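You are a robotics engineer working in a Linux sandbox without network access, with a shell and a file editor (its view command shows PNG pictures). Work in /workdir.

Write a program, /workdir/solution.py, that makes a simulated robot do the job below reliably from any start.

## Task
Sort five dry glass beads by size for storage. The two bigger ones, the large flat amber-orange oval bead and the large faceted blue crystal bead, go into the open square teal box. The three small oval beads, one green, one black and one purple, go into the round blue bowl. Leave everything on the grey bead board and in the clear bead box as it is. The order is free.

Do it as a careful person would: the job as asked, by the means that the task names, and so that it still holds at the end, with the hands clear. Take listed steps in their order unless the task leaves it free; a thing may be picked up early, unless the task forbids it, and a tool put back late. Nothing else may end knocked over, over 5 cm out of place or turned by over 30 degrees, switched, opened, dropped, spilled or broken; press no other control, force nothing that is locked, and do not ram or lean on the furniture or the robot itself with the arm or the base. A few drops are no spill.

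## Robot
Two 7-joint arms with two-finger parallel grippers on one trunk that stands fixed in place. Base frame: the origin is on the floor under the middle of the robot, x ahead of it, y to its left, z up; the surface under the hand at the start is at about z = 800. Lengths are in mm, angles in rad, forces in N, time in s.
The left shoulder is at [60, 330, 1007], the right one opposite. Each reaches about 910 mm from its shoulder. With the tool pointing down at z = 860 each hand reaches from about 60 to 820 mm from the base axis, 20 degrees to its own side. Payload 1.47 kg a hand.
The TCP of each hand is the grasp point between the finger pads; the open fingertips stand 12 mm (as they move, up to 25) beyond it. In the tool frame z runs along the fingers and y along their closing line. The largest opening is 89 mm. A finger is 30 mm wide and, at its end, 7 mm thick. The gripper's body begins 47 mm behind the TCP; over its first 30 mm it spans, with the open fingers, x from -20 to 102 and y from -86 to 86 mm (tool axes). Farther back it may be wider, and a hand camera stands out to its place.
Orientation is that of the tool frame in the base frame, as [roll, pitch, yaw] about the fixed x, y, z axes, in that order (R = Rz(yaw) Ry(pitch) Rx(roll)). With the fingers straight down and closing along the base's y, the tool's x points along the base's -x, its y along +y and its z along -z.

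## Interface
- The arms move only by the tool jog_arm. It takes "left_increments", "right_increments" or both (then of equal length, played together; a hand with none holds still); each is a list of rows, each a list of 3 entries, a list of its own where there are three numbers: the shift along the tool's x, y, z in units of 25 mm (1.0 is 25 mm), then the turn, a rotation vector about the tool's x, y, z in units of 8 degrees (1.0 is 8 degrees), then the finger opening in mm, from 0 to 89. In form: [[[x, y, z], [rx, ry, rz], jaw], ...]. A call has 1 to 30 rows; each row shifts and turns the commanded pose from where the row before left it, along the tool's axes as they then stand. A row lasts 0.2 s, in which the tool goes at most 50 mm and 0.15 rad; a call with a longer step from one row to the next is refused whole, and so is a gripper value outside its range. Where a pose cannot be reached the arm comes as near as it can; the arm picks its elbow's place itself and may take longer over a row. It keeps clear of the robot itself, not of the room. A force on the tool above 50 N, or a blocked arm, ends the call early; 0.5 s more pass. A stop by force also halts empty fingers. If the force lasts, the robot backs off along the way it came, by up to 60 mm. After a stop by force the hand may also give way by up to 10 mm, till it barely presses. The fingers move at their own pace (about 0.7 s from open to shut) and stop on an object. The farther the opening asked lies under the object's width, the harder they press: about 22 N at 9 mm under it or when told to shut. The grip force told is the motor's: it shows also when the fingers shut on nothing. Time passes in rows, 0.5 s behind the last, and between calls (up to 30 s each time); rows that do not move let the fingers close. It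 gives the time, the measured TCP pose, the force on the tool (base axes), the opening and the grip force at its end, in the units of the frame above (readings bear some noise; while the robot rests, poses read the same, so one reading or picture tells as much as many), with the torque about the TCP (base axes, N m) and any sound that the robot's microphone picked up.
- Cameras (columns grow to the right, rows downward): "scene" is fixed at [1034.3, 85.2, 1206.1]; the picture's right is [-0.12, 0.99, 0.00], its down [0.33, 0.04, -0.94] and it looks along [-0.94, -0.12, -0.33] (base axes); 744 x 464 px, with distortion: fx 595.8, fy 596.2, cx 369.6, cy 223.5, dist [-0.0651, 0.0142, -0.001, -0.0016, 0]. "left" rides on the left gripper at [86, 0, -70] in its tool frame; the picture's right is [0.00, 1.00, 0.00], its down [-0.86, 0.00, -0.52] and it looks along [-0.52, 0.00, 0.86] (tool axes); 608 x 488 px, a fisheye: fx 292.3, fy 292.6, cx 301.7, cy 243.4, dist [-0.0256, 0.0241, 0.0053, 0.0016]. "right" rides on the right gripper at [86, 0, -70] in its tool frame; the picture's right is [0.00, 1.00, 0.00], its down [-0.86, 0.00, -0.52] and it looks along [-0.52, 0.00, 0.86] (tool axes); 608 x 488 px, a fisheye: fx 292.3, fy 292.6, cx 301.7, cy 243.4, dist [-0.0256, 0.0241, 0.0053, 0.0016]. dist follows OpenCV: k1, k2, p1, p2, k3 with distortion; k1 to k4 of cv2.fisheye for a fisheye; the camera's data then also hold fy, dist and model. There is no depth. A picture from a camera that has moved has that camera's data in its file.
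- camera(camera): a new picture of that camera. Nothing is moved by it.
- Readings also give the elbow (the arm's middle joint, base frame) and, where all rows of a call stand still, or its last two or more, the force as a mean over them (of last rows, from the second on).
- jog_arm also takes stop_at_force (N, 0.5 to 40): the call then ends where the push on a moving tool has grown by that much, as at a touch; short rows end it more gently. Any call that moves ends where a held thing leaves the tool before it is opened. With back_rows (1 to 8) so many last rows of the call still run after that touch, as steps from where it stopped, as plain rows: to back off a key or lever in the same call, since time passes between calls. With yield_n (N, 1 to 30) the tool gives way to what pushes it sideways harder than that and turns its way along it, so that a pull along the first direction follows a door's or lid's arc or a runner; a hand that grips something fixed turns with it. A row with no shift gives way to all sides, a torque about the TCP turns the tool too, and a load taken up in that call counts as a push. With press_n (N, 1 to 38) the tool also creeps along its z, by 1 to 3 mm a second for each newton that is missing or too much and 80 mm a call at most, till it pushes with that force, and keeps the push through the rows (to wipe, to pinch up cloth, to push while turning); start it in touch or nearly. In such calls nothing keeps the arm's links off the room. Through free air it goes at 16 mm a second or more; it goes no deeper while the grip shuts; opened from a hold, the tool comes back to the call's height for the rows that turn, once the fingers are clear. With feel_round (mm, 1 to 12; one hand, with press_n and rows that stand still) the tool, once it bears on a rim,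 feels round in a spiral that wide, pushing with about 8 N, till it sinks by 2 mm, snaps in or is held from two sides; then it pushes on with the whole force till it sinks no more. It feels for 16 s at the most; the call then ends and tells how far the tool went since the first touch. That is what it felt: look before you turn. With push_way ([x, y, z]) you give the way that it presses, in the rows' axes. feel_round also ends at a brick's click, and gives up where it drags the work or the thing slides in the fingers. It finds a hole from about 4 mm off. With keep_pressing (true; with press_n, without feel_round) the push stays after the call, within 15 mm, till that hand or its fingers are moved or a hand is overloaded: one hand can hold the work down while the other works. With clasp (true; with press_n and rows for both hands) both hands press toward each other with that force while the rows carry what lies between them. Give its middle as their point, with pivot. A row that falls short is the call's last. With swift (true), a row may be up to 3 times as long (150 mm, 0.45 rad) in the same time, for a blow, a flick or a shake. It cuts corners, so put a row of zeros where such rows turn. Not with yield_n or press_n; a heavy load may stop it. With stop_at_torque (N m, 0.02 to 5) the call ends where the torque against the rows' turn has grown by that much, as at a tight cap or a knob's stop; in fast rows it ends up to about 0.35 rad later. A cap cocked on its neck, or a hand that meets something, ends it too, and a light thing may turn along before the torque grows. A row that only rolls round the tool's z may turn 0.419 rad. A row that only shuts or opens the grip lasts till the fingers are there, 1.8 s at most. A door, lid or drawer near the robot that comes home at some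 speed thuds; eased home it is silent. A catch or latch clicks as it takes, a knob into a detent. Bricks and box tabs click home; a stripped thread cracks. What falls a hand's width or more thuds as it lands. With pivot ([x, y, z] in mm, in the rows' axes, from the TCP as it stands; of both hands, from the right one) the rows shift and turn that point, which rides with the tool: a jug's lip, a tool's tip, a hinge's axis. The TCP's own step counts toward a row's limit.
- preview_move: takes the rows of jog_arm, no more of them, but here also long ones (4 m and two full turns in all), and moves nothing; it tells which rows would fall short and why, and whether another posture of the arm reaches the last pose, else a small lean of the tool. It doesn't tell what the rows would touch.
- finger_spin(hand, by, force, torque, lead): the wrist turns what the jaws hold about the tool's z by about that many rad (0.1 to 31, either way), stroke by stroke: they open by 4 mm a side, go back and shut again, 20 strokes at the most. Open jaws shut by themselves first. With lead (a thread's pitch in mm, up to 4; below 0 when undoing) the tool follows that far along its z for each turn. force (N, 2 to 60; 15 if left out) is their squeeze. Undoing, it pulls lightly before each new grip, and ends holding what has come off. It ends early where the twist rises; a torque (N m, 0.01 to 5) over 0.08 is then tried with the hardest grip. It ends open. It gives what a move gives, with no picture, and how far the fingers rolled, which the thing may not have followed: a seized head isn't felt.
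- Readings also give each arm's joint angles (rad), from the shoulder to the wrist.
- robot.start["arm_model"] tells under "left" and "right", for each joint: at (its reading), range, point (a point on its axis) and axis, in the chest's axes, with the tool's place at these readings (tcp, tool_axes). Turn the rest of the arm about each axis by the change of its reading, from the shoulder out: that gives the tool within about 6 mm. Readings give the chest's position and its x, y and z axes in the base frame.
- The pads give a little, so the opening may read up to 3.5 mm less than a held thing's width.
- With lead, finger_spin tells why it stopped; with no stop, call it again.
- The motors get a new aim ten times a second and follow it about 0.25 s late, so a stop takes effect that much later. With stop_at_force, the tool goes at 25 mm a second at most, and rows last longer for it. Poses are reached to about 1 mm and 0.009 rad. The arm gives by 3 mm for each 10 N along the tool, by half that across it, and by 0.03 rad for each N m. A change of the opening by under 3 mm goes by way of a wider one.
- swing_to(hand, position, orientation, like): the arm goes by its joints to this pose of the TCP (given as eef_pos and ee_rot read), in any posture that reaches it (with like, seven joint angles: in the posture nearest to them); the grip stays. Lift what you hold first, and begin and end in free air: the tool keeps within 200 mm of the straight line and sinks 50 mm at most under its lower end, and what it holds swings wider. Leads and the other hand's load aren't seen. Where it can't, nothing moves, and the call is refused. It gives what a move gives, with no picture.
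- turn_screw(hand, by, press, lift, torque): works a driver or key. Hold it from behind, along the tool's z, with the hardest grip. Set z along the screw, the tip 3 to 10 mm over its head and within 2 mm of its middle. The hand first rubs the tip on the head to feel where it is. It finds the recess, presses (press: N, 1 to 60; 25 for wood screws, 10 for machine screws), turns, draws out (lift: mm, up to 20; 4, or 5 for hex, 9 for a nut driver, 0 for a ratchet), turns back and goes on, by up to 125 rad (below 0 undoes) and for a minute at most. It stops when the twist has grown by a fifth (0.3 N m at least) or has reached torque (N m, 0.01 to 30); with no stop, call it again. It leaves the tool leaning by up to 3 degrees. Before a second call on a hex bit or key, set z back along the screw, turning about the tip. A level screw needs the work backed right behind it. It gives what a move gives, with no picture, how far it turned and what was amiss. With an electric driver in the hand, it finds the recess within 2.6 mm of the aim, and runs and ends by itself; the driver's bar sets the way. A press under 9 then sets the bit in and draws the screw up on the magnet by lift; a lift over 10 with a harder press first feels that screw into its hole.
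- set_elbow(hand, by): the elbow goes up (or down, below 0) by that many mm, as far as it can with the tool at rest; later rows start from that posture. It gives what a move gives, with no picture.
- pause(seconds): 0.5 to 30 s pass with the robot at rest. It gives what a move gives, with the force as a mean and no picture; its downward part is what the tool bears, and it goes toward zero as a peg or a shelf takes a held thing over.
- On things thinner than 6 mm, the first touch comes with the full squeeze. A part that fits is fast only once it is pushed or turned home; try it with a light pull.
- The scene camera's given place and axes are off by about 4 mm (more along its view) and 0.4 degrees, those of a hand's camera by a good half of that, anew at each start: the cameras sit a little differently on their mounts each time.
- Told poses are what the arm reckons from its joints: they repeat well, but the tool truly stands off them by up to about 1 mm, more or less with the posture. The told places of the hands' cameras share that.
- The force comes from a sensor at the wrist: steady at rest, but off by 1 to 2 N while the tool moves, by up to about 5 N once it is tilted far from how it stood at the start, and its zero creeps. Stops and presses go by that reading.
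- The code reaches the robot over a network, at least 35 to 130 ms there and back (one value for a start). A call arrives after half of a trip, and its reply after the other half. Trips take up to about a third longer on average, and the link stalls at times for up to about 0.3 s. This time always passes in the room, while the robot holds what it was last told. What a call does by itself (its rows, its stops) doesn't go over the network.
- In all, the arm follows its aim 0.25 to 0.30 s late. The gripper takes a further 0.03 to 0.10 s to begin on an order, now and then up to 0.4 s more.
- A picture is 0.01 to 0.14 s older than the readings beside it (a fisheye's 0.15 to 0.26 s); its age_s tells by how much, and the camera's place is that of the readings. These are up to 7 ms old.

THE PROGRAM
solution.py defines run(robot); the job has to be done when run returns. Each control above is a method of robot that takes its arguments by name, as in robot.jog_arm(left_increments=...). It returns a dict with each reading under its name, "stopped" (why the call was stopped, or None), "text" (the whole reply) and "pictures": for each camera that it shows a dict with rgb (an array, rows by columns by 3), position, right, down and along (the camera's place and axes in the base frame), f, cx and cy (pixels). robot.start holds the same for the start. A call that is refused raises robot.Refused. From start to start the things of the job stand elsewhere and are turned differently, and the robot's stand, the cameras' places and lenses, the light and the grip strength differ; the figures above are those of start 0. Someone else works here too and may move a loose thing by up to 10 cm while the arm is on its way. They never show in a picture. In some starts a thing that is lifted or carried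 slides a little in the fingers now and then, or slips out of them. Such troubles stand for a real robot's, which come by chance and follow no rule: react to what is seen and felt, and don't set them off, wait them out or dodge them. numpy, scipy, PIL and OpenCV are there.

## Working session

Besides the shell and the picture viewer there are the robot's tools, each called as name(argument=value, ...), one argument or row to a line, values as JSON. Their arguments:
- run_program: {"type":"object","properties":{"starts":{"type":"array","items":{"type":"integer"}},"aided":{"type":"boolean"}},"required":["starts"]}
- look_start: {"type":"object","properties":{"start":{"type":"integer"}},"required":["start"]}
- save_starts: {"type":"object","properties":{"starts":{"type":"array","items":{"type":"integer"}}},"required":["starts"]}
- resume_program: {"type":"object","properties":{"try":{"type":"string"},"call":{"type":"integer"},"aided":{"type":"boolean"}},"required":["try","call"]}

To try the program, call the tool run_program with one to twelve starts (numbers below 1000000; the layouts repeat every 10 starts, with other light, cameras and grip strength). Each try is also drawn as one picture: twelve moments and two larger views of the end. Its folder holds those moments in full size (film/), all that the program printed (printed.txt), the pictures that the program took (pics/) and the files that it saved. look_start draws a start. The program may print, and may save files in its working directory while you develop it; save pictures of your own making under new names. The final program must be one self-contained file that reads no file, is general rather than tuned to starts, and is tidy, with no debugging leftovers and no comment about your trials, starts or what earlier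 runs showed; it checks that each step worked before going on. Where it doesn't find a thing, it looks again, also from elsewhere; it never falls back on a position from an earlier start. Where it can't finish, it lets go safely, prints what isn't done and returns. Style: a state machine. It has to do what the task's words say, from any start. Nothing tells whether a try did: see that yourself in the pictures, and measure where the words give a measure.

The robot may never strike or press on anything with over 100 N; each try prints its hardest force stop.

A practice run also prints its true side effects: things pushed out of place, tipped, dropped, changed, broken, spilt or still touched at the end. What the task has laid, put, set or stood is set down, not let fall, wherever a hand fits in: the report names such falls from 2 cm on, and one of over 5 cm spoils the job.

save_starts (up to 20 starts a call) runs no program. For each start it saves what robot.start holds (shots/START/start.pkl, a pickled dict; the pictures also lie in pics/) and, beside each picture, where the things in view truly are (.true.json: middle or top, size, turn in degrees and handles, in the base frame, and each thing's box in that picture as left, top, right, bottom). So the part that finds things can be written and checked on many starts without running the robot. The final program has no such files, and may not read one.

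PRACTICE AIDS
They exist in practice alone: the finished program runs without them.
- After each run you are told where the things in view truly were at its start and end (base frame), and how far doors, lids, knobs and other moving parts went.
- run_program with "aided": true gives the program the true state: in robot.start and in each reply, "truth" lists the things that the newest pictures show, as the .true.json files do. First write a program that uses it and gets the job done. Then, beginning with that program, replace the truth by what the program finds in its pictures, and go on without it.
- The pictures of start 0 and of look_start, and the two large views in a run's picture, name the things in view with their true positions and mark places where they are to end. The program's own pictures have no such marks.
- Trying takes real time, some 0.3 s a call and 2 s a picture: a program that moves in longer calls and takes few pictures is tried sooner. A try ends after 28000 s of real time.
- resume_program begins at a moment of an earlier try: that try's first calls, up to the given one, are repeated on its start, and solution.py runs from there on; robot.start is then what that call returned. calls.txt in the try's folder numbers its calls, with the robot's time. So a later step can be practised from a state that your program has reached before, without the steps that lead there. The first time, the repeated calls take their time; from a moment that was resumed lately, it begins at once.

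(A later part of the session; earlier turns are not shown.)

```bash
cd /workdir && ls runs | tail -20 && ls runs/011_start25 && cat runs/011_start25/trace.txt | cut -c1-220 | head -250
```

```text
005_start9
006_start16
006_start9
007_start11
007_start12
007_start13
007_start14
007_start15
007_start16
007_start18
008_start12
009_start11
009_start12
010_start11
010_start12
011_start20
011_start22
011_start23
011_start25
011_start26
calls.txt
film
film.png
log.json
pics
printed.txt
solution.py
trace.txt
STATE survey None right 
  1 r t=1.6 [420.0, -190.0, 1019.7] yaw 3.142 w 88.8 g 0.0 q 0.9 -0.3 -0.4 2.2 -0.2 1.3 -2.6 F 0.1  
  2 l t=3.3 [419.8, 189.8, 1019.9] yaw 3.141 w 88.8 g 0.1 q 0.8 -0.3 -0.4 2.2 -0.1 1.3 -2.7 F 0.0  
  3 LOOK r black@table(504,-167) s1.00 e1.9; purple@table(628,-297) s1.00 e0.7
  4 r t=6.3 [560.5, -149.5, 1020.7] yaw 3.142 w 88.8 g 0.2 q 0.8 0.2 -0.5 1.7 0.1 1.3 -2.9 F 0.2  
  5 LOOK r black@table(507,-166) s1.00 e0.8; bowl(585,-47) s1.19 e1.4; box(425,91) s1.33 e1.1; green@table(582,-150) s1.00 e2.1; purple@table(629,-297) s1.00 e1.9
  6 LOOK l amber@table(561,286) s1.00 e5.2; black@table(502,-171) s1.00 e6.8; bowl(579,-48) s1.01 e5.4; box(423,88) s1.05 e5.5; green@table(578,-156) s0.95 e6.2
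  7 l t=12.3 [559.9, 150.4, 1020.7] yaw 3.141 w 88.8 g 0.0 q 0.7 0.2 -0.4 1.7 0.1 1.3 -2.9 F 0.2  
  8 LOOK l amber@table(563,288) s1.00 e2.5; black@table(505,-169) s1.00 e3.3; bowl(583,-47) s1.17 e1.6; box(424,89) s1.39 e3.0; crystal@table(630,277) s1.00 e2.0; green@table(580,-154) s1.00 e3.7
STATE choose None right 
  9 l t=17.1 [378.7, 400.3, 1018.9] yaw -2.639 w 88.8 g 0.1 q 0.5 -0.6 -0.5 2.4 -0.3 1.3 -2.5 F 0.2  
STATE aim green right 
  10 r t=20.9 [580.1, -154.8, 900.6] yaw 1.305 w 29.7 g 0.0 q 1.0 0.4 -0.7 1.8 0.3 1.0 -1.2 F 0.4  
  11 LOOK r black@table(502,-163) s0.89 e5.2; bowl(583,-42) s1.20 e3.7; box(674,-29) s0.77 e276.1; green@table(578,-146) s1.00 e4.1
  12 r t=23.5 [578.0, -146.5, 873.8] yaw 1.574 w 29.7 g 0.0 q 0.9 0.4 -0.7 1.8 0.3 1.0 -1.4 F 0.1  
  13 LOOK r black@table(507,-164) s1.00 e2.1; bowl(585,-45) s1.13 e1.5; box(676,-30) s0.67 e277.8; green@table(581,-149) s1.00 e1.4
STATE grasp green right Spot(xy=array([ 580.75003261, -148.84789489]), heading=np.float64(-1.6580627893946132), opening=30, height=0.0)
  14 r t=25.6 [581.1, -148.8, 874.6] yaw 1.485 w 29.7 g 0.0 q 1.0 0.5 -0.7 1.8 0.4 1.0 -1.4 F -0.3  
  15 r t=28.5 [580.7, -148.9, 833.5] yaw 1.487 w 29.7 g 0.1 q 0.9 0.5 -0.7 1.9 0.4 0.9 -1.4 F 0.1  
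  16 r t=30.6 [581.2, -148.5, 826.2] yaw 1.487 w 30.0 g 0.1 q 0.9 0.5 -0.6 1.9 0.4 0.9 -1.4 F 0.4 stopped in row 8 (right hand): TOUCH; the commanded  
  17 r t=31.5 [581.2, -148.3, 827.2] yaw 1.487 w 29.7 g 0.1 q 0.9 0.5 -0.6 1.9 0.4 0.9 -1.4 F -0.1  
  18 r t=33.2 [581.3, -148.3, 827.2] yaw 1.487 w 11.7 g 27.9 q 0.9 0.5 -0.6 1.9 0.4 0.9 -1.4 F -0.2  
  19 r t=34.8 [580.7, -148.5, 874.6] yaw 1.487 w 11.7 g 27.6 q 0.9 0.4 -0.7 1.8 0.3 1.0 -1.4 F -0.1  
STATE carry green right 
  20 r t=36.4 [581.7, -126.5, 873.4] yaw 1.487 w 21.3 g 0.0 q 0.9 0.5 -0.7 1.8 0.3 1.0 -1.3 F 0.0  
  21 r t=38.1 [581.9, -126.7, 873.5] yaw 1.487 w 0.0 g 21.4 q 0.9 0.5 -0.6 1.8 0.3 1.0 -1.3 F -0.2  
  DROPPED green
STATE choose green right 
STATE search green right 
  22 r t=41.1 [607.7, -130.4, 940.3] yaw 2.969 w 88.8 g 0.0 q 0.7 0.4 -0.4 1.6 0.2 1.2 -2.7 F 0.7  
  23 LOOK r black@table(506,-166) s1.00 e0.5; bowl(584,-46) s1.16 e0.1; purple@table(629,-297) s1.00 e1.7
  24 r t=45.9 [577.4, -152.5, 1019.0] yaw 1.393 w 88.8 g 0.0 q 0.9 0.3 -0.7 1.6 0.2 1.3 -1.2 F -0.1  
  25 LOOK r black@table(505,-166) s1.00 e1.0; bowl(583,-46) s1.19 e1.0; box(672,-32) s0.70 e276.1; purple@table(627,-296) s1.00 e1.3
  26 r t=51.7 [566.2, -1.3, 1021.1] yaw -3.138 w 88.8 g 0.1 q 0.8 0.5 -0.3 1.3 0.2 1.4 -2.7 F 0.1  
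  27 LOOK r amber@table(563,289) s1.00 e1.8; black@table(505,-163) s1.00 e2.6; bowl(583,-44) s1.14 e2.2; box(425,93) s1.08 e1.9; crystal@table(629,279) s1.00 e4.4; purple@table(627,-295) s1.00 e2.5
  28 r t=56.3 [444.8, -268.6, 1018.3] yaw -3.14 w 88.8 g 0.1 q 0.7 -0.3 -0.5 2.2 -0.2 1.3 -2.8 F -0.2  
  29 LOOK r black@table(505,-166) s1.00 e1.1; bowl(582,-48) s0.94 e2.8; box(424,93) s0.70 e2.0; purple@table(628,-297) s1.00 e0.9
  30 r t=60.4 [397.4, 1.0, 1019.1] yaw 3.138 w 88.8 g 0.2 q 1.0 -0.0 -0.2 1.9 -0.0 1.3 -2.4 F -0.2  
  31 LOOK r amber@table(562,291) s1.00 e2.0; black@table(505,-164) s1.00 e1.8; bowl(583,-44) s1.10 e2.2; box(425,93) s1.10 e1.5
  32 r t=66.7 [379.9, -399.7, 1018.8] yaw 2.644 w 88.8 g 0.0 q 0.5 -0.6 -0.6 2.4 -0.3 1.4 -2.5 F 0.1  
  33 l t=68.4 [446.9, 269.3, 1019.5] yaw 3.138 w 88.8 g 0.0 q 0.8 -0.3 -0.5 2.2 -0.2 1.3 -2.8 F 0.3  
  34 LOOK l amber@table(563,289) s1.00 e1.2; bowl(582,-43) s0.76 e3.8; box(425,91) s1.08 e1.8; crystal@table(630,279) s0.99 e3.6
  35 l t=71.9 [379.2, 400.1, 1019.5] yaw -2.642 w 88.8 g 0.0 q 0.5 -0.6 -0.5 2.4 -0.3 1.3 -2.6 F 0.1  
  36 r t=75.9 [610.8, -51.5, 940.5] yaw 2.965 w 88.8 g 0.2 q 0.8 0.6 -0.4 1.4 0.2 1.2 -2.6 F -0.3  
  37 LOOK r black@table(505,-165) s1.00 e1.2; bowl(584,-45) s1.17 e1.2; crystal@table(629,281) s0.64 e6.3; purple@table(628,-298) s1.00 e1.7
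  38 r t=81.2 [584.9, -70.7, 940.1] yaw 1.566 w 88.8 g 0.0 q 1.0 0.5 -0.7 1.6 0.3 1.2 -1.3 F -0.6  
  39 LOOK r black@table(505,-165) s1.00 e1.4; bowl(584,-45) s1.20 e1.4; box(426,94) s0.56 e2.4
  40 r t=86.9 [559.8, -48.4, 939.9] yaw 0.178 w 88.8 g 0.2 q 1.3 0.6 -0.9 1.6 0.5 1.2 0.0 F -0.3  
  41 LOOK r black@table(505,-165) s1.00 e1.5; bowl(584,-44) s1.23 e1.8; box(423,93) s1.00 e3.1; purple@table(628,-296) s1.00 e1.5
  42 r t=94.7 [420.2, -190.3, 1018.6] yaw -3.134 w 88.8 g 0.1 q 1.4 -0.5 -0.8 2.2 -0.4 1.3 -2.4 F -0.4  
  43 SWING r t=99.7 [420.5, -190.6, 1018.8] [-3.142, 0.0, -3.133] [-2.1, 0.377, 2.56, 2.201, -0.213, 1.267, -2.59] [50.8, -402.0, 1296.1] None
  44 r t=102.7 [695.2, -37.6, 941.5] yaw 2.971 w 88.8 g 0.0 q -2.6 -1.1 2.6 0.4 0.5 1.7 -2.6 F 0.4  
  45 r t=103.6 [695.2, -37.7, 941.3] yaw 2.971 w 88.8 g 0.1 q -2.6 -1.1 2.6 0.4 0.5 1.7 -2.6 F 0.0  
  46 LOOK r bowl(583,-44) s1.21 e2.1; purple@table(627,-295) s1.00 e2.5
  47 r t=108.3 [419.5, -189.0, 1019.2] yaw -3.138 w 88.8 g 0.0 q -1.8 0.5 2.3 2.2 -0.4 1.3 -2.5 F 0.2  
  48 SWING r t=109.5 [419.6, -188.4, 1019.4] [3.135, 0.004, -3.14] [-2.101, 0.38, 2.566, 2.204, -0.209, 1.262, -2.581] [49.9, -403.0, 1295.1] None
  49 r t=112.8 [675.2, -55.6, 940.1] yaw 1.571 w 88.8 g 0.1 q -2.4 -0.9 2.5 0.9 0.5 1.5 -1.3 F 0.3  
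  50 LOOK r bowl(585,-43) s1.13 e2.9
  51 r t=117.8 [649.6, -34.2, 939.1] yaw 0.175 w 88.8 g 0.0 q -2.2 -0.9 2.3 1.1 0.6 1.4 0.0 F -0.2  
  52 LOOK r amber@table(565,285) s1.00 e5.4; bowl(585,-45) s1.18 e1.7; crystal@table(630,275) s0.53 e0.2; purple@table(627,-295) s1.00 e2.3
  53 r t=124.9 [420.3, -190.0, 1021.0] yaw -3.138 w 88.8 g 0.0 q -1.9 0.4 2.4 2.2 -0.3 1.3 -2.5 F -1.0  
  54 SWING r t=129.1 [420.0, -189.9, 1021.2] [-3.142, -0.005, -3.133] [0.869, -0.34, -0.435, 2.192, -0.147, 1.269, -2.648] [43.0, -385.1, 1298.9] None
  55 r t=131.2 [354.7, -384.2, 939.3] yaw 2.96 w 88.8 g 0.1 q 0.5 -0.7 -0.6 2.6 -0.4 1.2 -2.8 F 0.3  
  56 LOOK r black@table(503,-168) s1.00 e3.9
  57 r t=133.6 [496.4, -384.3, 940.5] yaw 2.967 w 88.8 g 0.0 q 0.8 -0.1 -0.9 2.2 -0.1 1.0 -3.0 F 0.0  
  58 LOOK r black@table(505,-165) s1.00 e1.8
  59 r t=137.7 [635.2, -384.5, 939.4] yaw 2.967 w 88.8 g 0.0 q 2.1 -1.0 -1.7 1.5 -1.0 1.5 -2.5 F 0.1  
  60 LOOK r purple@table(627,-295) s1.00 e1.7
  61 r t=141.6 [354.2, -204.4, 938.8] yaw 2.967 w 88.8 g 0.0 q 1.6 -0.9 -1.0 2.5 -0.8 1.4 -1.9 F -0.3  
  62 LOOK r black@table(503,-164) s1.00 e3.8; box(422,96) s1.35 e5.6
  63 r t=145.2 [497.1, -203.9, 939.2] yaw 2.969 w 88.8 g 0.0 q 2.0 -0.8 -1.4 2.1 -0.8 1.3 -2.1 F 0.0  
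  64 LOOK r black@table(504,-165) s1.00 e2.0; bowl(581,-47) s1.02 e3.2; purple@table(627,-295) s1.00 e1.7
  65 r t=148.5 [634.8, -204.8, 941.1] yaw 2.969 w 88.8 g 0.1 q 2.5 -0.9 -1.8 1.5 -0.9 1.4 -2.3 F -0.2  
  66 LOOK r black@table(505,-166) s1.00 e1.0; bowl(584,-49) s1.06 e3.0; purple@table(626,-295) s1.00 e1.9
  67 r t=153.1 [355.6, -4.0, 938.4] yaw 2.965 w 88.8 g 0.1 q 2.4 -0.6 -1.4 2.2 -0.7 1.2 -1.6 F -0.5  
  68 LOOK r box(424,94) s1.19 e2.9
  69 r t=156.1 [496.4, -4.2, 940.6] yaw 2.967 w 88.8 g 0.0 q 2.7 -0.7 -1.8 1.7 -0.7 1.3 -1.8 F 0.0  
  70 LOOK r amber@table(559,285) s1.00 e7.0; black@table(504,-164) s1.00 e3.2; bowl(581,-43) s1.14 e4.0; box(424,91) s1.03 e1.9; crystal@table(626,276) s0.68 e4.4; purple@table(626,-295) s0.89 e2.1
  71 r t=160.3 [419.2, -190.0, 1020.1] yaw -3.14 w 88.8 g 0.0 q 1.8 -0.9 -1.0 2.2 -0.7 1.5 -2.1 F -0.2  
  72 SWING r t=165.6 [419.2, -189.8, 1020.0] [3.14, 0.003, -3.14] [-2.098, 0.382, 2.564, 2.203, -0.216, 1.269, -2.578] [50.2, -403.9, 1295.0] None
  73 r t=168.9 [636.2, -4.8, 941.1] yaw 2.969 w 88.8 g 0.1 q -2.3 -0.8 2.6 1.1 0.4 1.4 -2.6 F 0.0  
  74 LOOK r black@table(505,-166) s1.00 e0.8; bowl(584,-44) s1.16 e1.8; purple@table(628,-298) s1.00 e0.8
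  75 r t=174.3 [378.4, -399.5, 1021.1] yaw 2.637 w 88.8 g 0.0 q -2.4 0.7 2.4 2.3 -0.4 1.4 -2.4 F 0.4  
  76 l t=176.3 [355.7, 204.7, 938.9] yaw -2.963 w 88.8 g 0.1 q 0.7 -0.5 -0.3 2.6 -0.2 1.1 -2.4 F 0.1  
  77 LOOK l box(428,91) s1.31 e2.0
  78 l t=179.3 [496.4, 204.9, 939.4] yaw -2.964 w 88.8 g 0.0 q 0.7 -0.0 -0.5 2.1 -0.0 1.0 -2.7 F -0.2  
  79 LOOK l amber@table(562,290) s1.00 e1.9; bowl(582,-41) s0.83 e5.3; box(425,94) s1.26 e2.0
  80 l t=182.5 [635.4, 203.8, 941.5] yaw -2.971 w 88.8 g 0.0 q 0.6 0.5 -0.4 1.6 0.2 1.2 -2.9 F 0.1  
  81 LOOK l amber@table(563,288) s1.00 e1.8; crystal@table(630,278) s1.00 e2.7
  82 l t=186.6 [354.6, 384.3, 938.4] yaw -2.971 w 88.8 g 0.0 q 0.4 -0.7 -0.5 2.6 -0.4 1.1 -2.8 F 0.1  
  83 LOOK l box(423,91) s1.27 e2.8
  84 l t=189.2 [497.0, 385.8, 940.1] yaw -2.962 w 88.8 g 0.1 q 0.6 -0.1 -0.7 2.2 -0.1 1.0 -3.0 F 0.3  
  85 LOOK l amber@table(564,291) s1.00 e0.6
  86 l t=193.4 [634.4, 383.9, 940.0] yaw -2.964 w 88.8 g 0.1 q 2.1 -1.0 -1.6 1.5 -1.0 1.5 -2.5 F 0.1  
  87 LOOK l amber@table(562,290) s1.00 e1.9; crystal@table(629,279) s1.00 e4.1
STATE choose green left 
  88 l t=196.8 [379.5, 401.0, 1019.4] yaw -2.642 w 88.8 g 0.1 q 1.2 -1.1 -0.9 2.3 -0.8 1.7 -2.1 F -0.1  
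  89 r t=199.6 [419.8, -190.4, 1018.3] yaw -3.138 w 88.8 g 0.1 q -2.0 0.4 2.5 2.2 -0.2 1.3 -2.6 F 0.0  
  90 SWING r t=203.8 [419.4, -190.9, 1018.2] [-3.14, 0.0, -3.137] [0.857, -0.346, -0.424, 2.208, -0.148, 1.255, -2.646] [40.9, -384.9, 1298.9] None
STATE aim black right 
  91 r t=208.1 [504.8, -165.8, 899.9] yaw 1.571 w 29.7 g 0.1 q 0.7 0.1 -0.4 2.1 0.0 0.9 -1.3 F -0.1  
  92 LOOK r black@table(505,-165) s1.00 e1.1; bowl(584,-44) s0.98 e1.6
  93 r t=210.3 [506.2, -164.6, 873.3] yaw 1.484 w 29.7 g 0.0 q 0.7 0.1 -0.4 2.2 0.1 0.8 -1.2 F -0.4  
  94 LOOK r black@table(505,-165) s1.00 e1.7; bowl(583,-44) s0.50 e2.2
STATE grasp black right Spot(xy=array([ 504.59330554, -165.09854797]), heading=np.float64(-1.6580627893946132), opening=30, height=0.0)
  95 r t=212.7 [504.5, -164.8, 874.1] yaw 1.487 w 29.7 g 0.2 q 0.7 0.1 -0.4 2.2 0.1 0.8 -1.2 F -0.2  
  96 r t=215.6 [504.1, -165.4, 835.2] yaw 1.487 w 29.7 g 0.0 q 0.7 0.2 -0.4 2.2 0.1 0.7 -1.2 F 0.2  
  97 r t=218.0 [505.2, -165.2, 825.9] yaw 1.487 w 29.7 g 0.0 q 0.7 0.2 -0.3 2.2 0.1 0.7 -1.2 F 0.3 stopped in row 9 (right hand): TOUCH; the commanded  
  98 r t=218.8 [504.8, -165.2, 826.8] yaw 1.487 w 29.7 g 0.1 q 0.7 0.2 -0.3 2.2 0.1 0.7 -1.2 F -0.2  
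  99 r t=220.3 [504.3, -164.8, 826.8] yaw 1.485 w 12.0 g 28.2 q 0.7 0.2 -0.3 2.2 0.1 0.7 -1.2 F -0.1  
  100 r t=222.0 [504.6, -165.3, 874.5] yaw 1.487 w 12.0 g 28.2 q 0.7 0.1 -0.4 2.2 0.1 0.8 -1.2 F -0.1  
STATE carry black right 
  101 r t=224.6 [563.6, -116.5, 874.4] yaw 1.485 w 12.0 g 28.0 q 0.7 0.4 -0.3 1.9 0.1 0.9 -1.2 F 0.0  
  102 r t=226.0 [580.2, -63.2, 873.2] yaw 1.483 w 11.7 g 27.8 q 0.7 0.5 -0.3 1.7 0.1 1.0 -1.1 F -0.4  
STATE line_up black right 
  103 LOOK r bowl(584,-45) s1.22 e1.2
  104 r t=230.2 [583.5, -56.1, 873.7] yaw 1.482 w 21.3 g 0.2 q 0.7 0.5 -0.3 1.6 0.2 1.0 -1.1 F -0.2  
  105 r t=231.7 [583.6, -56.0, 873.7] yaw 1.482 w 0.0 g 20.4 q 0.7 0.5 -0.3 1.6 0.2 1.0 -1.1 F 0.0  
  DROPPED black
STATE choose black right 
STATE search black right 
  106 r t=234.8 [608.6, -60.5, 939.3] yaw 2.967 w 88.8 g 0.0 q 0.5 0.5 -0.0 1.4 0.0 1.2 -2.5 F 0.0  
  107 LOOK r bowl(585,-45) s1.13 e1.3; purple@table(630,-300) s1.00 e4.1
  108 r t=240.1 [579.6, -82.0, 1021.0] yaw 1.398 w 88.8 g 0.1 q 0.7 0.4 -0.3 1.4 0.1 1.4 -1.0 F -0.3  
  109 LOOK r black@bowl(583,-61) s1.00 e2.9; bowl(583,-45) s1.20 e1.4; box(422,94) s1.09 e4.1; purple@table(627,-297) s1.00 e0.3
STATE choose black right 
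STATE check black right 
  110 r t=243.9 [579.0, -70.1, 900.3] yaw 1.4 w 88.8 g 0.0 q 0.7 0.4 -0.3 1.7 0.1 1.1 -1.0 F -0.3  
  111 LOOK r black@bowl(590,-60) s0.46 e4.5; bowl(583,-44) s1.19 e2.2
STATE choose black right 
STATE aim purple right 
  112 r t=248.3 [627.4, -296.8, 900.4] yaw 0.696 w 29.7 g 0.0 q 0.5 0.4 -0.5 1.7 0.2 1.0 -0.8 F 0.1  
  113 LOOK r purple@table(626,-296) s1.00 e0.9
  114 r t=250.5 [626.3, -295.4, 873.4] yaw 0.7 w 29.7 g 0.0 q 0.5 0.5 -0.5 1.8 0.3 1.0 -0.8 F -0.1  
  115 LOOK r purple@table(626,-296) s1.00 e1.6
STATE grasp purple right Spot(xy=array([ 626.32320772, -295.58451678]), heading=np.float64(-2.443460952792061), opening=30, height=0.0)
  116 r t=252.4 [626.2, -295.5, 874.5] yaw 0.7 w 29.7 g 0.0 q 0.5 0.5 -0.5 1.8 0.2 1.0 -0.8 F 0.0  
  117 r t=255.1 [626.0, -296.0, 834.1] yaw 0.7 w 29.7 g 0.2 q 0.5 0.5 -0.4 1.8 0.3 0.9 -0.8 F 0.0  
  118 r t=257.2 [626.4, -296.2, 826.4] yaw 0.698 w 29.7 g 0.3 q 0.4 0.5 -0.4 1.8 0.3 0.9 -0.8 F 0.2 stopped in row 8 (right hand): TOUCH; the commanded  
  119 r t=258.1 [626.2, -295.8, 827.2] yaw 0.698 w 29.7 g 0.1 q 0.4 0.5 -0.4 1.8 0.3 0.9 -0.8 F -0.4  
  120 r t=259.9 [626.2, -295.8, 827.2] yaw 0.698 w 11.7 g 27.7 q 0.4 0.5 -0.4 1.8 0.3 0.9 -0.8 F 0.1  
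  121 r t=261.5 [627.1, -296.1, 874.8] yaw 0.698 w 11.7 g 27.4 q 0.5 0.5 -0.5 1.8 0.2 1.0 -0.8 F 0.1  
STATE carry purple right 
  122 r t=263.8 [605.1, -180.0, 873.6] yaw 1.136 w 11.7 g 27.8 q 0.5 0.4 -0.3 1.8 0.2 1.0 -1.0 F -0.7  
  123 r t=264.9 [596.9, -141.6, 873.5] yaw 1.28 w 21.3 g 0.0 q 0.6 0.4 -0.3 1.8 0.1 1.0 -1.0 F -0.1  
  124 r t=266.3 [596.8, -141.3, 873.6] yaw 1.28 w 0.0 g 21.0 q 0.6 0.4 -0.3 1.8 0.1 1.0 -1.0 F -0.1  
  DROPPED purple
STATE choose purple right 
STATE search purple right 
  125 r t=270.0 [623.2, -146.1, 939.9] yaw 2.967 w 88.8 g 0.1 q 0.3 0.4 -0.0 1.5 0.0 1.2 -2.7 F -0.2  
  126 LOOK r bowl(585,-46) s1.11 e1.0; purple@table(554,-235) s1.00 e0.7
STATE choose purple right 
STATE aim purple right 
  127 r t=274.8 [553.6, -235.2, 899.8] yaw 1.658 w 29.7 g 0.0 q 0.4 0.2 -0.2 2.0 0.1 0.9 -1.5 F -0.1  
  128 LOOK r purple@table(553,-235) s1.00 e0.5
  129 r t=277.0 [553.3, -234.9, 874.8] yaw 1.569 w 29.7 g 0.0 q 0.4 0.2 -0.3 2.0 0.1 0.9 -1.4 F 0.1  
  130 LOOK r purple@table(554,-234) s1.00 e0.8
STATE grasp purple right Spot(xy=array([ 553.56861208, -234.48070146]), heading=np.float64(-1.5707963267948966), opening=30, height=0.0)
  131 r t=278.9 [553.3, -234.3, 873.4] yaw 1.571 w 29.7 g 0.1 q 0.4 0.2 -0.2 2.1 0.1 0.9 -1.4 F -0.4  
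  132 r t=281.6 [553.1, -234.1, 835.3] yaw 1.571 w 29.7 g 0.0 q 0.4 0.3 -0.2 2.1 0.1 0.8 -1.4 F -0.1  
  133 r t=284.1 [553.1, -234.2, 826.0] yaw 1.571 w 29.7 g 0.1 q 0.4 0.3 -0.2 2.1 0.1 0.8 -1.5 F 0.4 stopped in row 9 (right hand): TOUCH; the commanded  
  134 r t=285.0 [553.1, -234.3, 827.2] yaw 1.571 w 29.7 g 0.0 q 0.4 0.3 -0.2 2.1 0.1 0.8 -1.4 F 0.1  
  135 r t=286.4 [553.1, -234.3, 827.1] yaw 1.571 w 11.7 g 28.3 q 0.4 0.3 -0.2 2.1 0.1 0.8 -1.4 F -0.1  
  136 r t=288.1 [552.7, -233.8, 874.6] yaw 1.571 w 11.7 g 28.1 q 0.4 0.2 -0.2 2.1 0.1 0.9 -1.4 F -0.5  
STATE carry purple right 
  137 r t=290.7 [569.0, -150.2, 874.0] yaw 1.569 w 21.3 g 0.0 q 0.5 0.3 -0.2 1.9 0.1 0.9 -1.3 F 0.0  
  138 r t=292.2 [569.0, -150.3, 874.0] yaw 1.569 w 0.0 g 20.9 q 0.5 0.3 -0.2 1.9 0.1 0.9 -1.3 F 0.1  
  DROPPED purple
STATE choose purple right 
STATE search purple right 
  139 r t=295.2 [594.0, -154.3, 940.1] yaw 2.97 w 88.8 g 0.0 q 0.3 0.3 0.0 1.7 -0.0 1.1 -2.6 F -0.1  
  140 LOOK r black@bowl(588,-61) s0.91 e2.2; bowl(584,-45) s1.14 e1.0; purple@table(586,-114) s1.00 e1.7
STATE choose purple right 
STATE aim purple right 
  141 r t=299.7 [588.8, -121.8, 898.5] yaw 1.922 w 29.7 g 0.1 q 0.5 0.4 -0.1 1.7 0.1 1.0 -1.6 F -0.5  
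  142 LOOK r bowl(585,-44) s1.13 e1.9; purple@table(585,-115) s1.00 e0.5
  143 r t=302.4 [586.9, -119.2, 874.2] yaw 1.833 w 29.7 g 0.1 q 0.5 0.4 -0.1 1.8 0.1 1.0 -1.5 F -0.4  
  144 LOOK r bowl(585,-44) s1.15 e2.0
STATE choose purple right 
STATE search purple right 
  145 r t=306.2 [611.6, -119.0, 941.1] yaw 2.969 w 88.5 g 0.2 q 0.3 0.4 0.1 1.6 -0.0 1.2 -2.6 F -0.1  
  146 LOOK r black@bowl(590,-61) s0.72 e4.1; bowl(585,-45) s1.13 e1.4; purple@table(586,-114) s1.00 e1.4
STATE choose purple right 
STATE aim purple right 
  147 r t=310.8 [585.8, -117.6, 900.3] yaw 1.653 w 30.3 g 0.0 q 0.5 0.4 -0.1 1.7 0.1 1.0 -1.3 F 0.3  
  148 LOOK r black@bowl(589,-62) s0.68 e3.4; bowl(584,-45) s1.16 e0.8; purple@table(584,-117) s0.94 e2.0
  149 r t=313.1 [585.3, -121.7, 873.4] yaw 1.836 w 30.3 g 0.0 q 0.5 0.4 -0.1 1.8 0.1 1.0 -1.5 F -0.2  
  150 LOOK r bowl(585,-45) s1.15 e1.6
STATE choose purple right 
STATE search purple right 
  151 r t=316.8 [610.7, -121.0, 940.3] yaw 2.965 w 88.8 g 0.1 q 0.3 0.4 0.0 1.6 -0.0 1.2 -2.6 F -0.1  
  152 LOOK r black@bowl(588,-61) s0.73 e2.5; bowl(583,-46) s1.13 e1.1; purple@table(585,-114) s1.00 e0.9
STATE choose purple right 
STATE aim purple right 
  153 r t=321.6 [585.7, -118.5, 900.3] yaw 1.656 w 29.7 g 0.2 q 0.5 0.4 -0.1 1.7 0.1 1.0 -1.3 F -0.2  
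  154 LOOK r bowl(584,-44) s1.15 e2.2; purple@table(585,-116) s0.98 e1.1
  155 r t=324.4 [583.8, -119.5, 873.6] yaw 1.309 w 29.7 g 0.0 q 0.5 0.4 -0.2 1.8 0.1 1.0 -1.0 F -0.2  
  156 LOOK r black@bowl(589,-60) s0.63 e4.1; bowl(584,-44) s1.21 e1.6; box(673,-23) s0.84 e272.2
STATE choose purple right 
STATE search purple right 
  157 r t=329.1 [611.1, -121.0, 939.3] yaw 2.971 w 88.8 g 0.0 q 0.3 0.4 0.1 1.6 -0.0 1.2 -2.6 F 0.0  
  158 LOOK r black@bowl(588,-61) s0.63 e2.6; bowl(584,-45) s1.13 e1.4; purple@table(586,-113) s1.00 e1.7
STATE choose purple right 
STATE aim purple right 
  159 r t=333.9 [584.9, -116.8, 900.1] yaw 1.653 w 29.7 g 0.1 q 0.5 0.4 -0.1 1.7 0.1 1.0 -1.3 F -0.2  
  160 LOOK r black@bowl(590,-61) s0.52 e4.2; bowl(585,-44) s1.15 e1.7; purple@table(586,-117) s0.91 e1.9
  161 r t=336.8 [587.3, -120.5, 874.5] yaw 1.834 w 29.7 g 0.2 q 0.5 0.4 -0.1 1.8 0.0 1.0 -1.5 F -0.4  
  162 LOOK r bowl(584,-45) s1.14 e1.2
STATE choose purple right 
STATE search purple right 
  163 r t=340.5 [610.8, -121.4, 939.6] yaw 2.971 w 88.5 g 0.0 q 0.3 0.4 0.1 1.6 -0.0 1.1 -2.6 F -0.4  
  164 LOOK r black@bowl(589,-61) s0.79 e3.4; bowl(584,-46) s1.14 e0.2; purple@table(586,-114) s1.00 e0.9
STATE choose purple right 
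STATE aim purple right 
  165 r t=345.1 [586.0, -118.3, 900.1] yaw 1.653 w 30.0 g 0.1 q 0.5 0.4 -0.1 1.7 0.1 1.0 -1.3 F 0.2  
  166 LOOK r black@bowl(590,-61) s0.68 e3.9; bowl(584,-44) s1.14 e1.8; purple@table(585,-116) s0.94 e1.0
  167 r t=347.5 [585.4, -120.0, 874.0] yaw 1.836 w 30.0 g 0.1 q 0.5 0.4 -0.1 1.8 0.0 1.0 -1.5 F -0.1  
  168 LOOK r bowl(584,-43) s1.14 e2.6
STATE choose purple right 
STATE search purple right 
  169 r t=351.4 [610.7, -121.2, 940.6] yaw 2.962 w 88.5 g 0.1 q 0.3 0.4 0.1 1.6 -0.0 1.1 -2.6 F -0.3  
  170 LOOK r black@bowl(588,-62) s0.51 e2.3; bowl(584,-45) s1.13 e1.5; purple@table(586,-114) s1.00 e1.5
STATE choose purple right 
STATE aim purple right 
  171 r t=356.7 [586.0, -118.0, 899.8] yaw 1.483 w 30.3 g 0.0 q 0.5 0.4 -0.1 1.7 0.1 1.0 -1.1 F 0.0  
  172 LOOK r black@bowl(589,-61) s0.79 e3.3; bowl(584,-45) s1.19 e1.5; box(672,-23) s0.67 e271.8; purple@table(585,-116) s1.00 e1.1
  173 r t=359.5 [583.0, -119.9, 873.8] yaw 1.311 w 30.3 g 0.2 q 0.5 0.4 -0.2 1.8 0.1 1.0 -1.0 F 0.3  
  174 LOOK r black@bowl(590,-61) s0.53 e4.3; bowl(585,-45) s1.21 e1.8; box(675,-25) s0.81 e275.6
STATE choose purple right 
  175 r t=363.6 [379.9, -400.0, 1020.1] yaw 2.648 w 88.8 g 0.0 q 0.3 -0.6 -0.4 2.4 -0.2 1.3 -2.6 F -0.4  
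  176 l t=366.4 [420.5, 190.5, 1020.4] yaw 3.141 w 88.8 g 0.0 q 1.7 -0.8 -1.0 2.2 -0.6 1.5 -2.2 F 0.0  
  177 SWING l t=372.5 [420.8, 190.6, 1020.2] [-3.141, -0.004, 3.141] [-2.187, 0.354, 2.632, 2.194, -0.176, 1.267, -2.615] [47.1, 393.1, 1298.1] None
STATE aim amber left 
  178 l t=376.8 [562.5, 290.2, 901.1] yaw -1.218 w 38.7 g 0.0 q -2.4 -0.2 2.4 2.0 0.2 1.0 -1.3 F -0.1  
  179 LOOK l amber@table(562,288) s1.00 e2.4; crystal@table(628,278) s1.00 e3.3
  180 l t=379.5 [562.2, 289.0, 873.4] yaw -1.22 w 38.7 g 0.0 q -2.4 -0.3 2.4 2.0 0.3 0.9 -1.3 F -0.3  
  181 LOOK l amber@table(563,289) s1.00 e1.8; crystal@table(629,278) s1.00 e3.2
STATE grasp amber left Spot(xy=array([562.70063448, 288.75492366]), heading=np.float64(1.9198621771937625), opening=39, height=0.0)
  182 l t=382.2 [563.2, 288.4, 874.7] yaw -1.227 w 38.7 g 0.0 q -2.4 -0.3 2.4 2.0 0.2 0.9 -1.3 F -0.1  
  183 l t=385.1 [562.8, 288.9, 834.3] yaw -1.229 w 38.7 g 0.0 q -2.4 -0.4 2.4 2.1 0.3 0.8 -1.4 F -0.1  
  184 l t=387.5 [562.9, 289.0, 824.3] yaw -1.229 w 38.7 g 0.0 q -2.4 -0.4 2.5 2.1 0.4 0.8 -1.4 F 0.3 stopped in row 9 (left hand): TOUCH; the commanded p 
  185 l t=388.4 [562.5, 288.7, 826.3] yaw -1.229 w 38.7 g 0.0 q -2.4 -0.4 2.5 2.1 0.3 0.8 -1.4 F -0.2  
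  186 l t=389.8 [562.6, 288.7, 826.4] yaw -1.229 w 20.7 g 27.8 q -2.4 -0.4 2.5 2.1 0.3 0.8 -1.4 F -0.2  
  187 l t=391.5 [563.0, 288.7, 873.6] yaw -1.227 w 20.7 g 28.5 q -2.3 -0.3 2.4 2.0 0.3 0.9 -1.3 F -0.1  
STATE carry amber left 
  188 l t=394.9 [618.4, 41.0, 872.8] yaw -1.389 w 20.7 g 28.2 q -2.3 -0.7 2.6 1.4 0.4 1.1 -1.1 F -0.4  
  189 l t=396.2 [660.9, 6.6, 875.4] yaw -1.511 w 30.3 g 0.0 q -2.4 -0.9 2.6 1.0 0.4 1.3 -1.2 F 0.1  
  190 l t=397.6 [660.7, 6.8, 874.7] yaw -1.511 w 0.0 g 22.7 q -2.4 -0.9 2.6 1.0 0.4 1.3 -1.2 F -0.1  
  DROPPED amber
STATE choose amber left 
```

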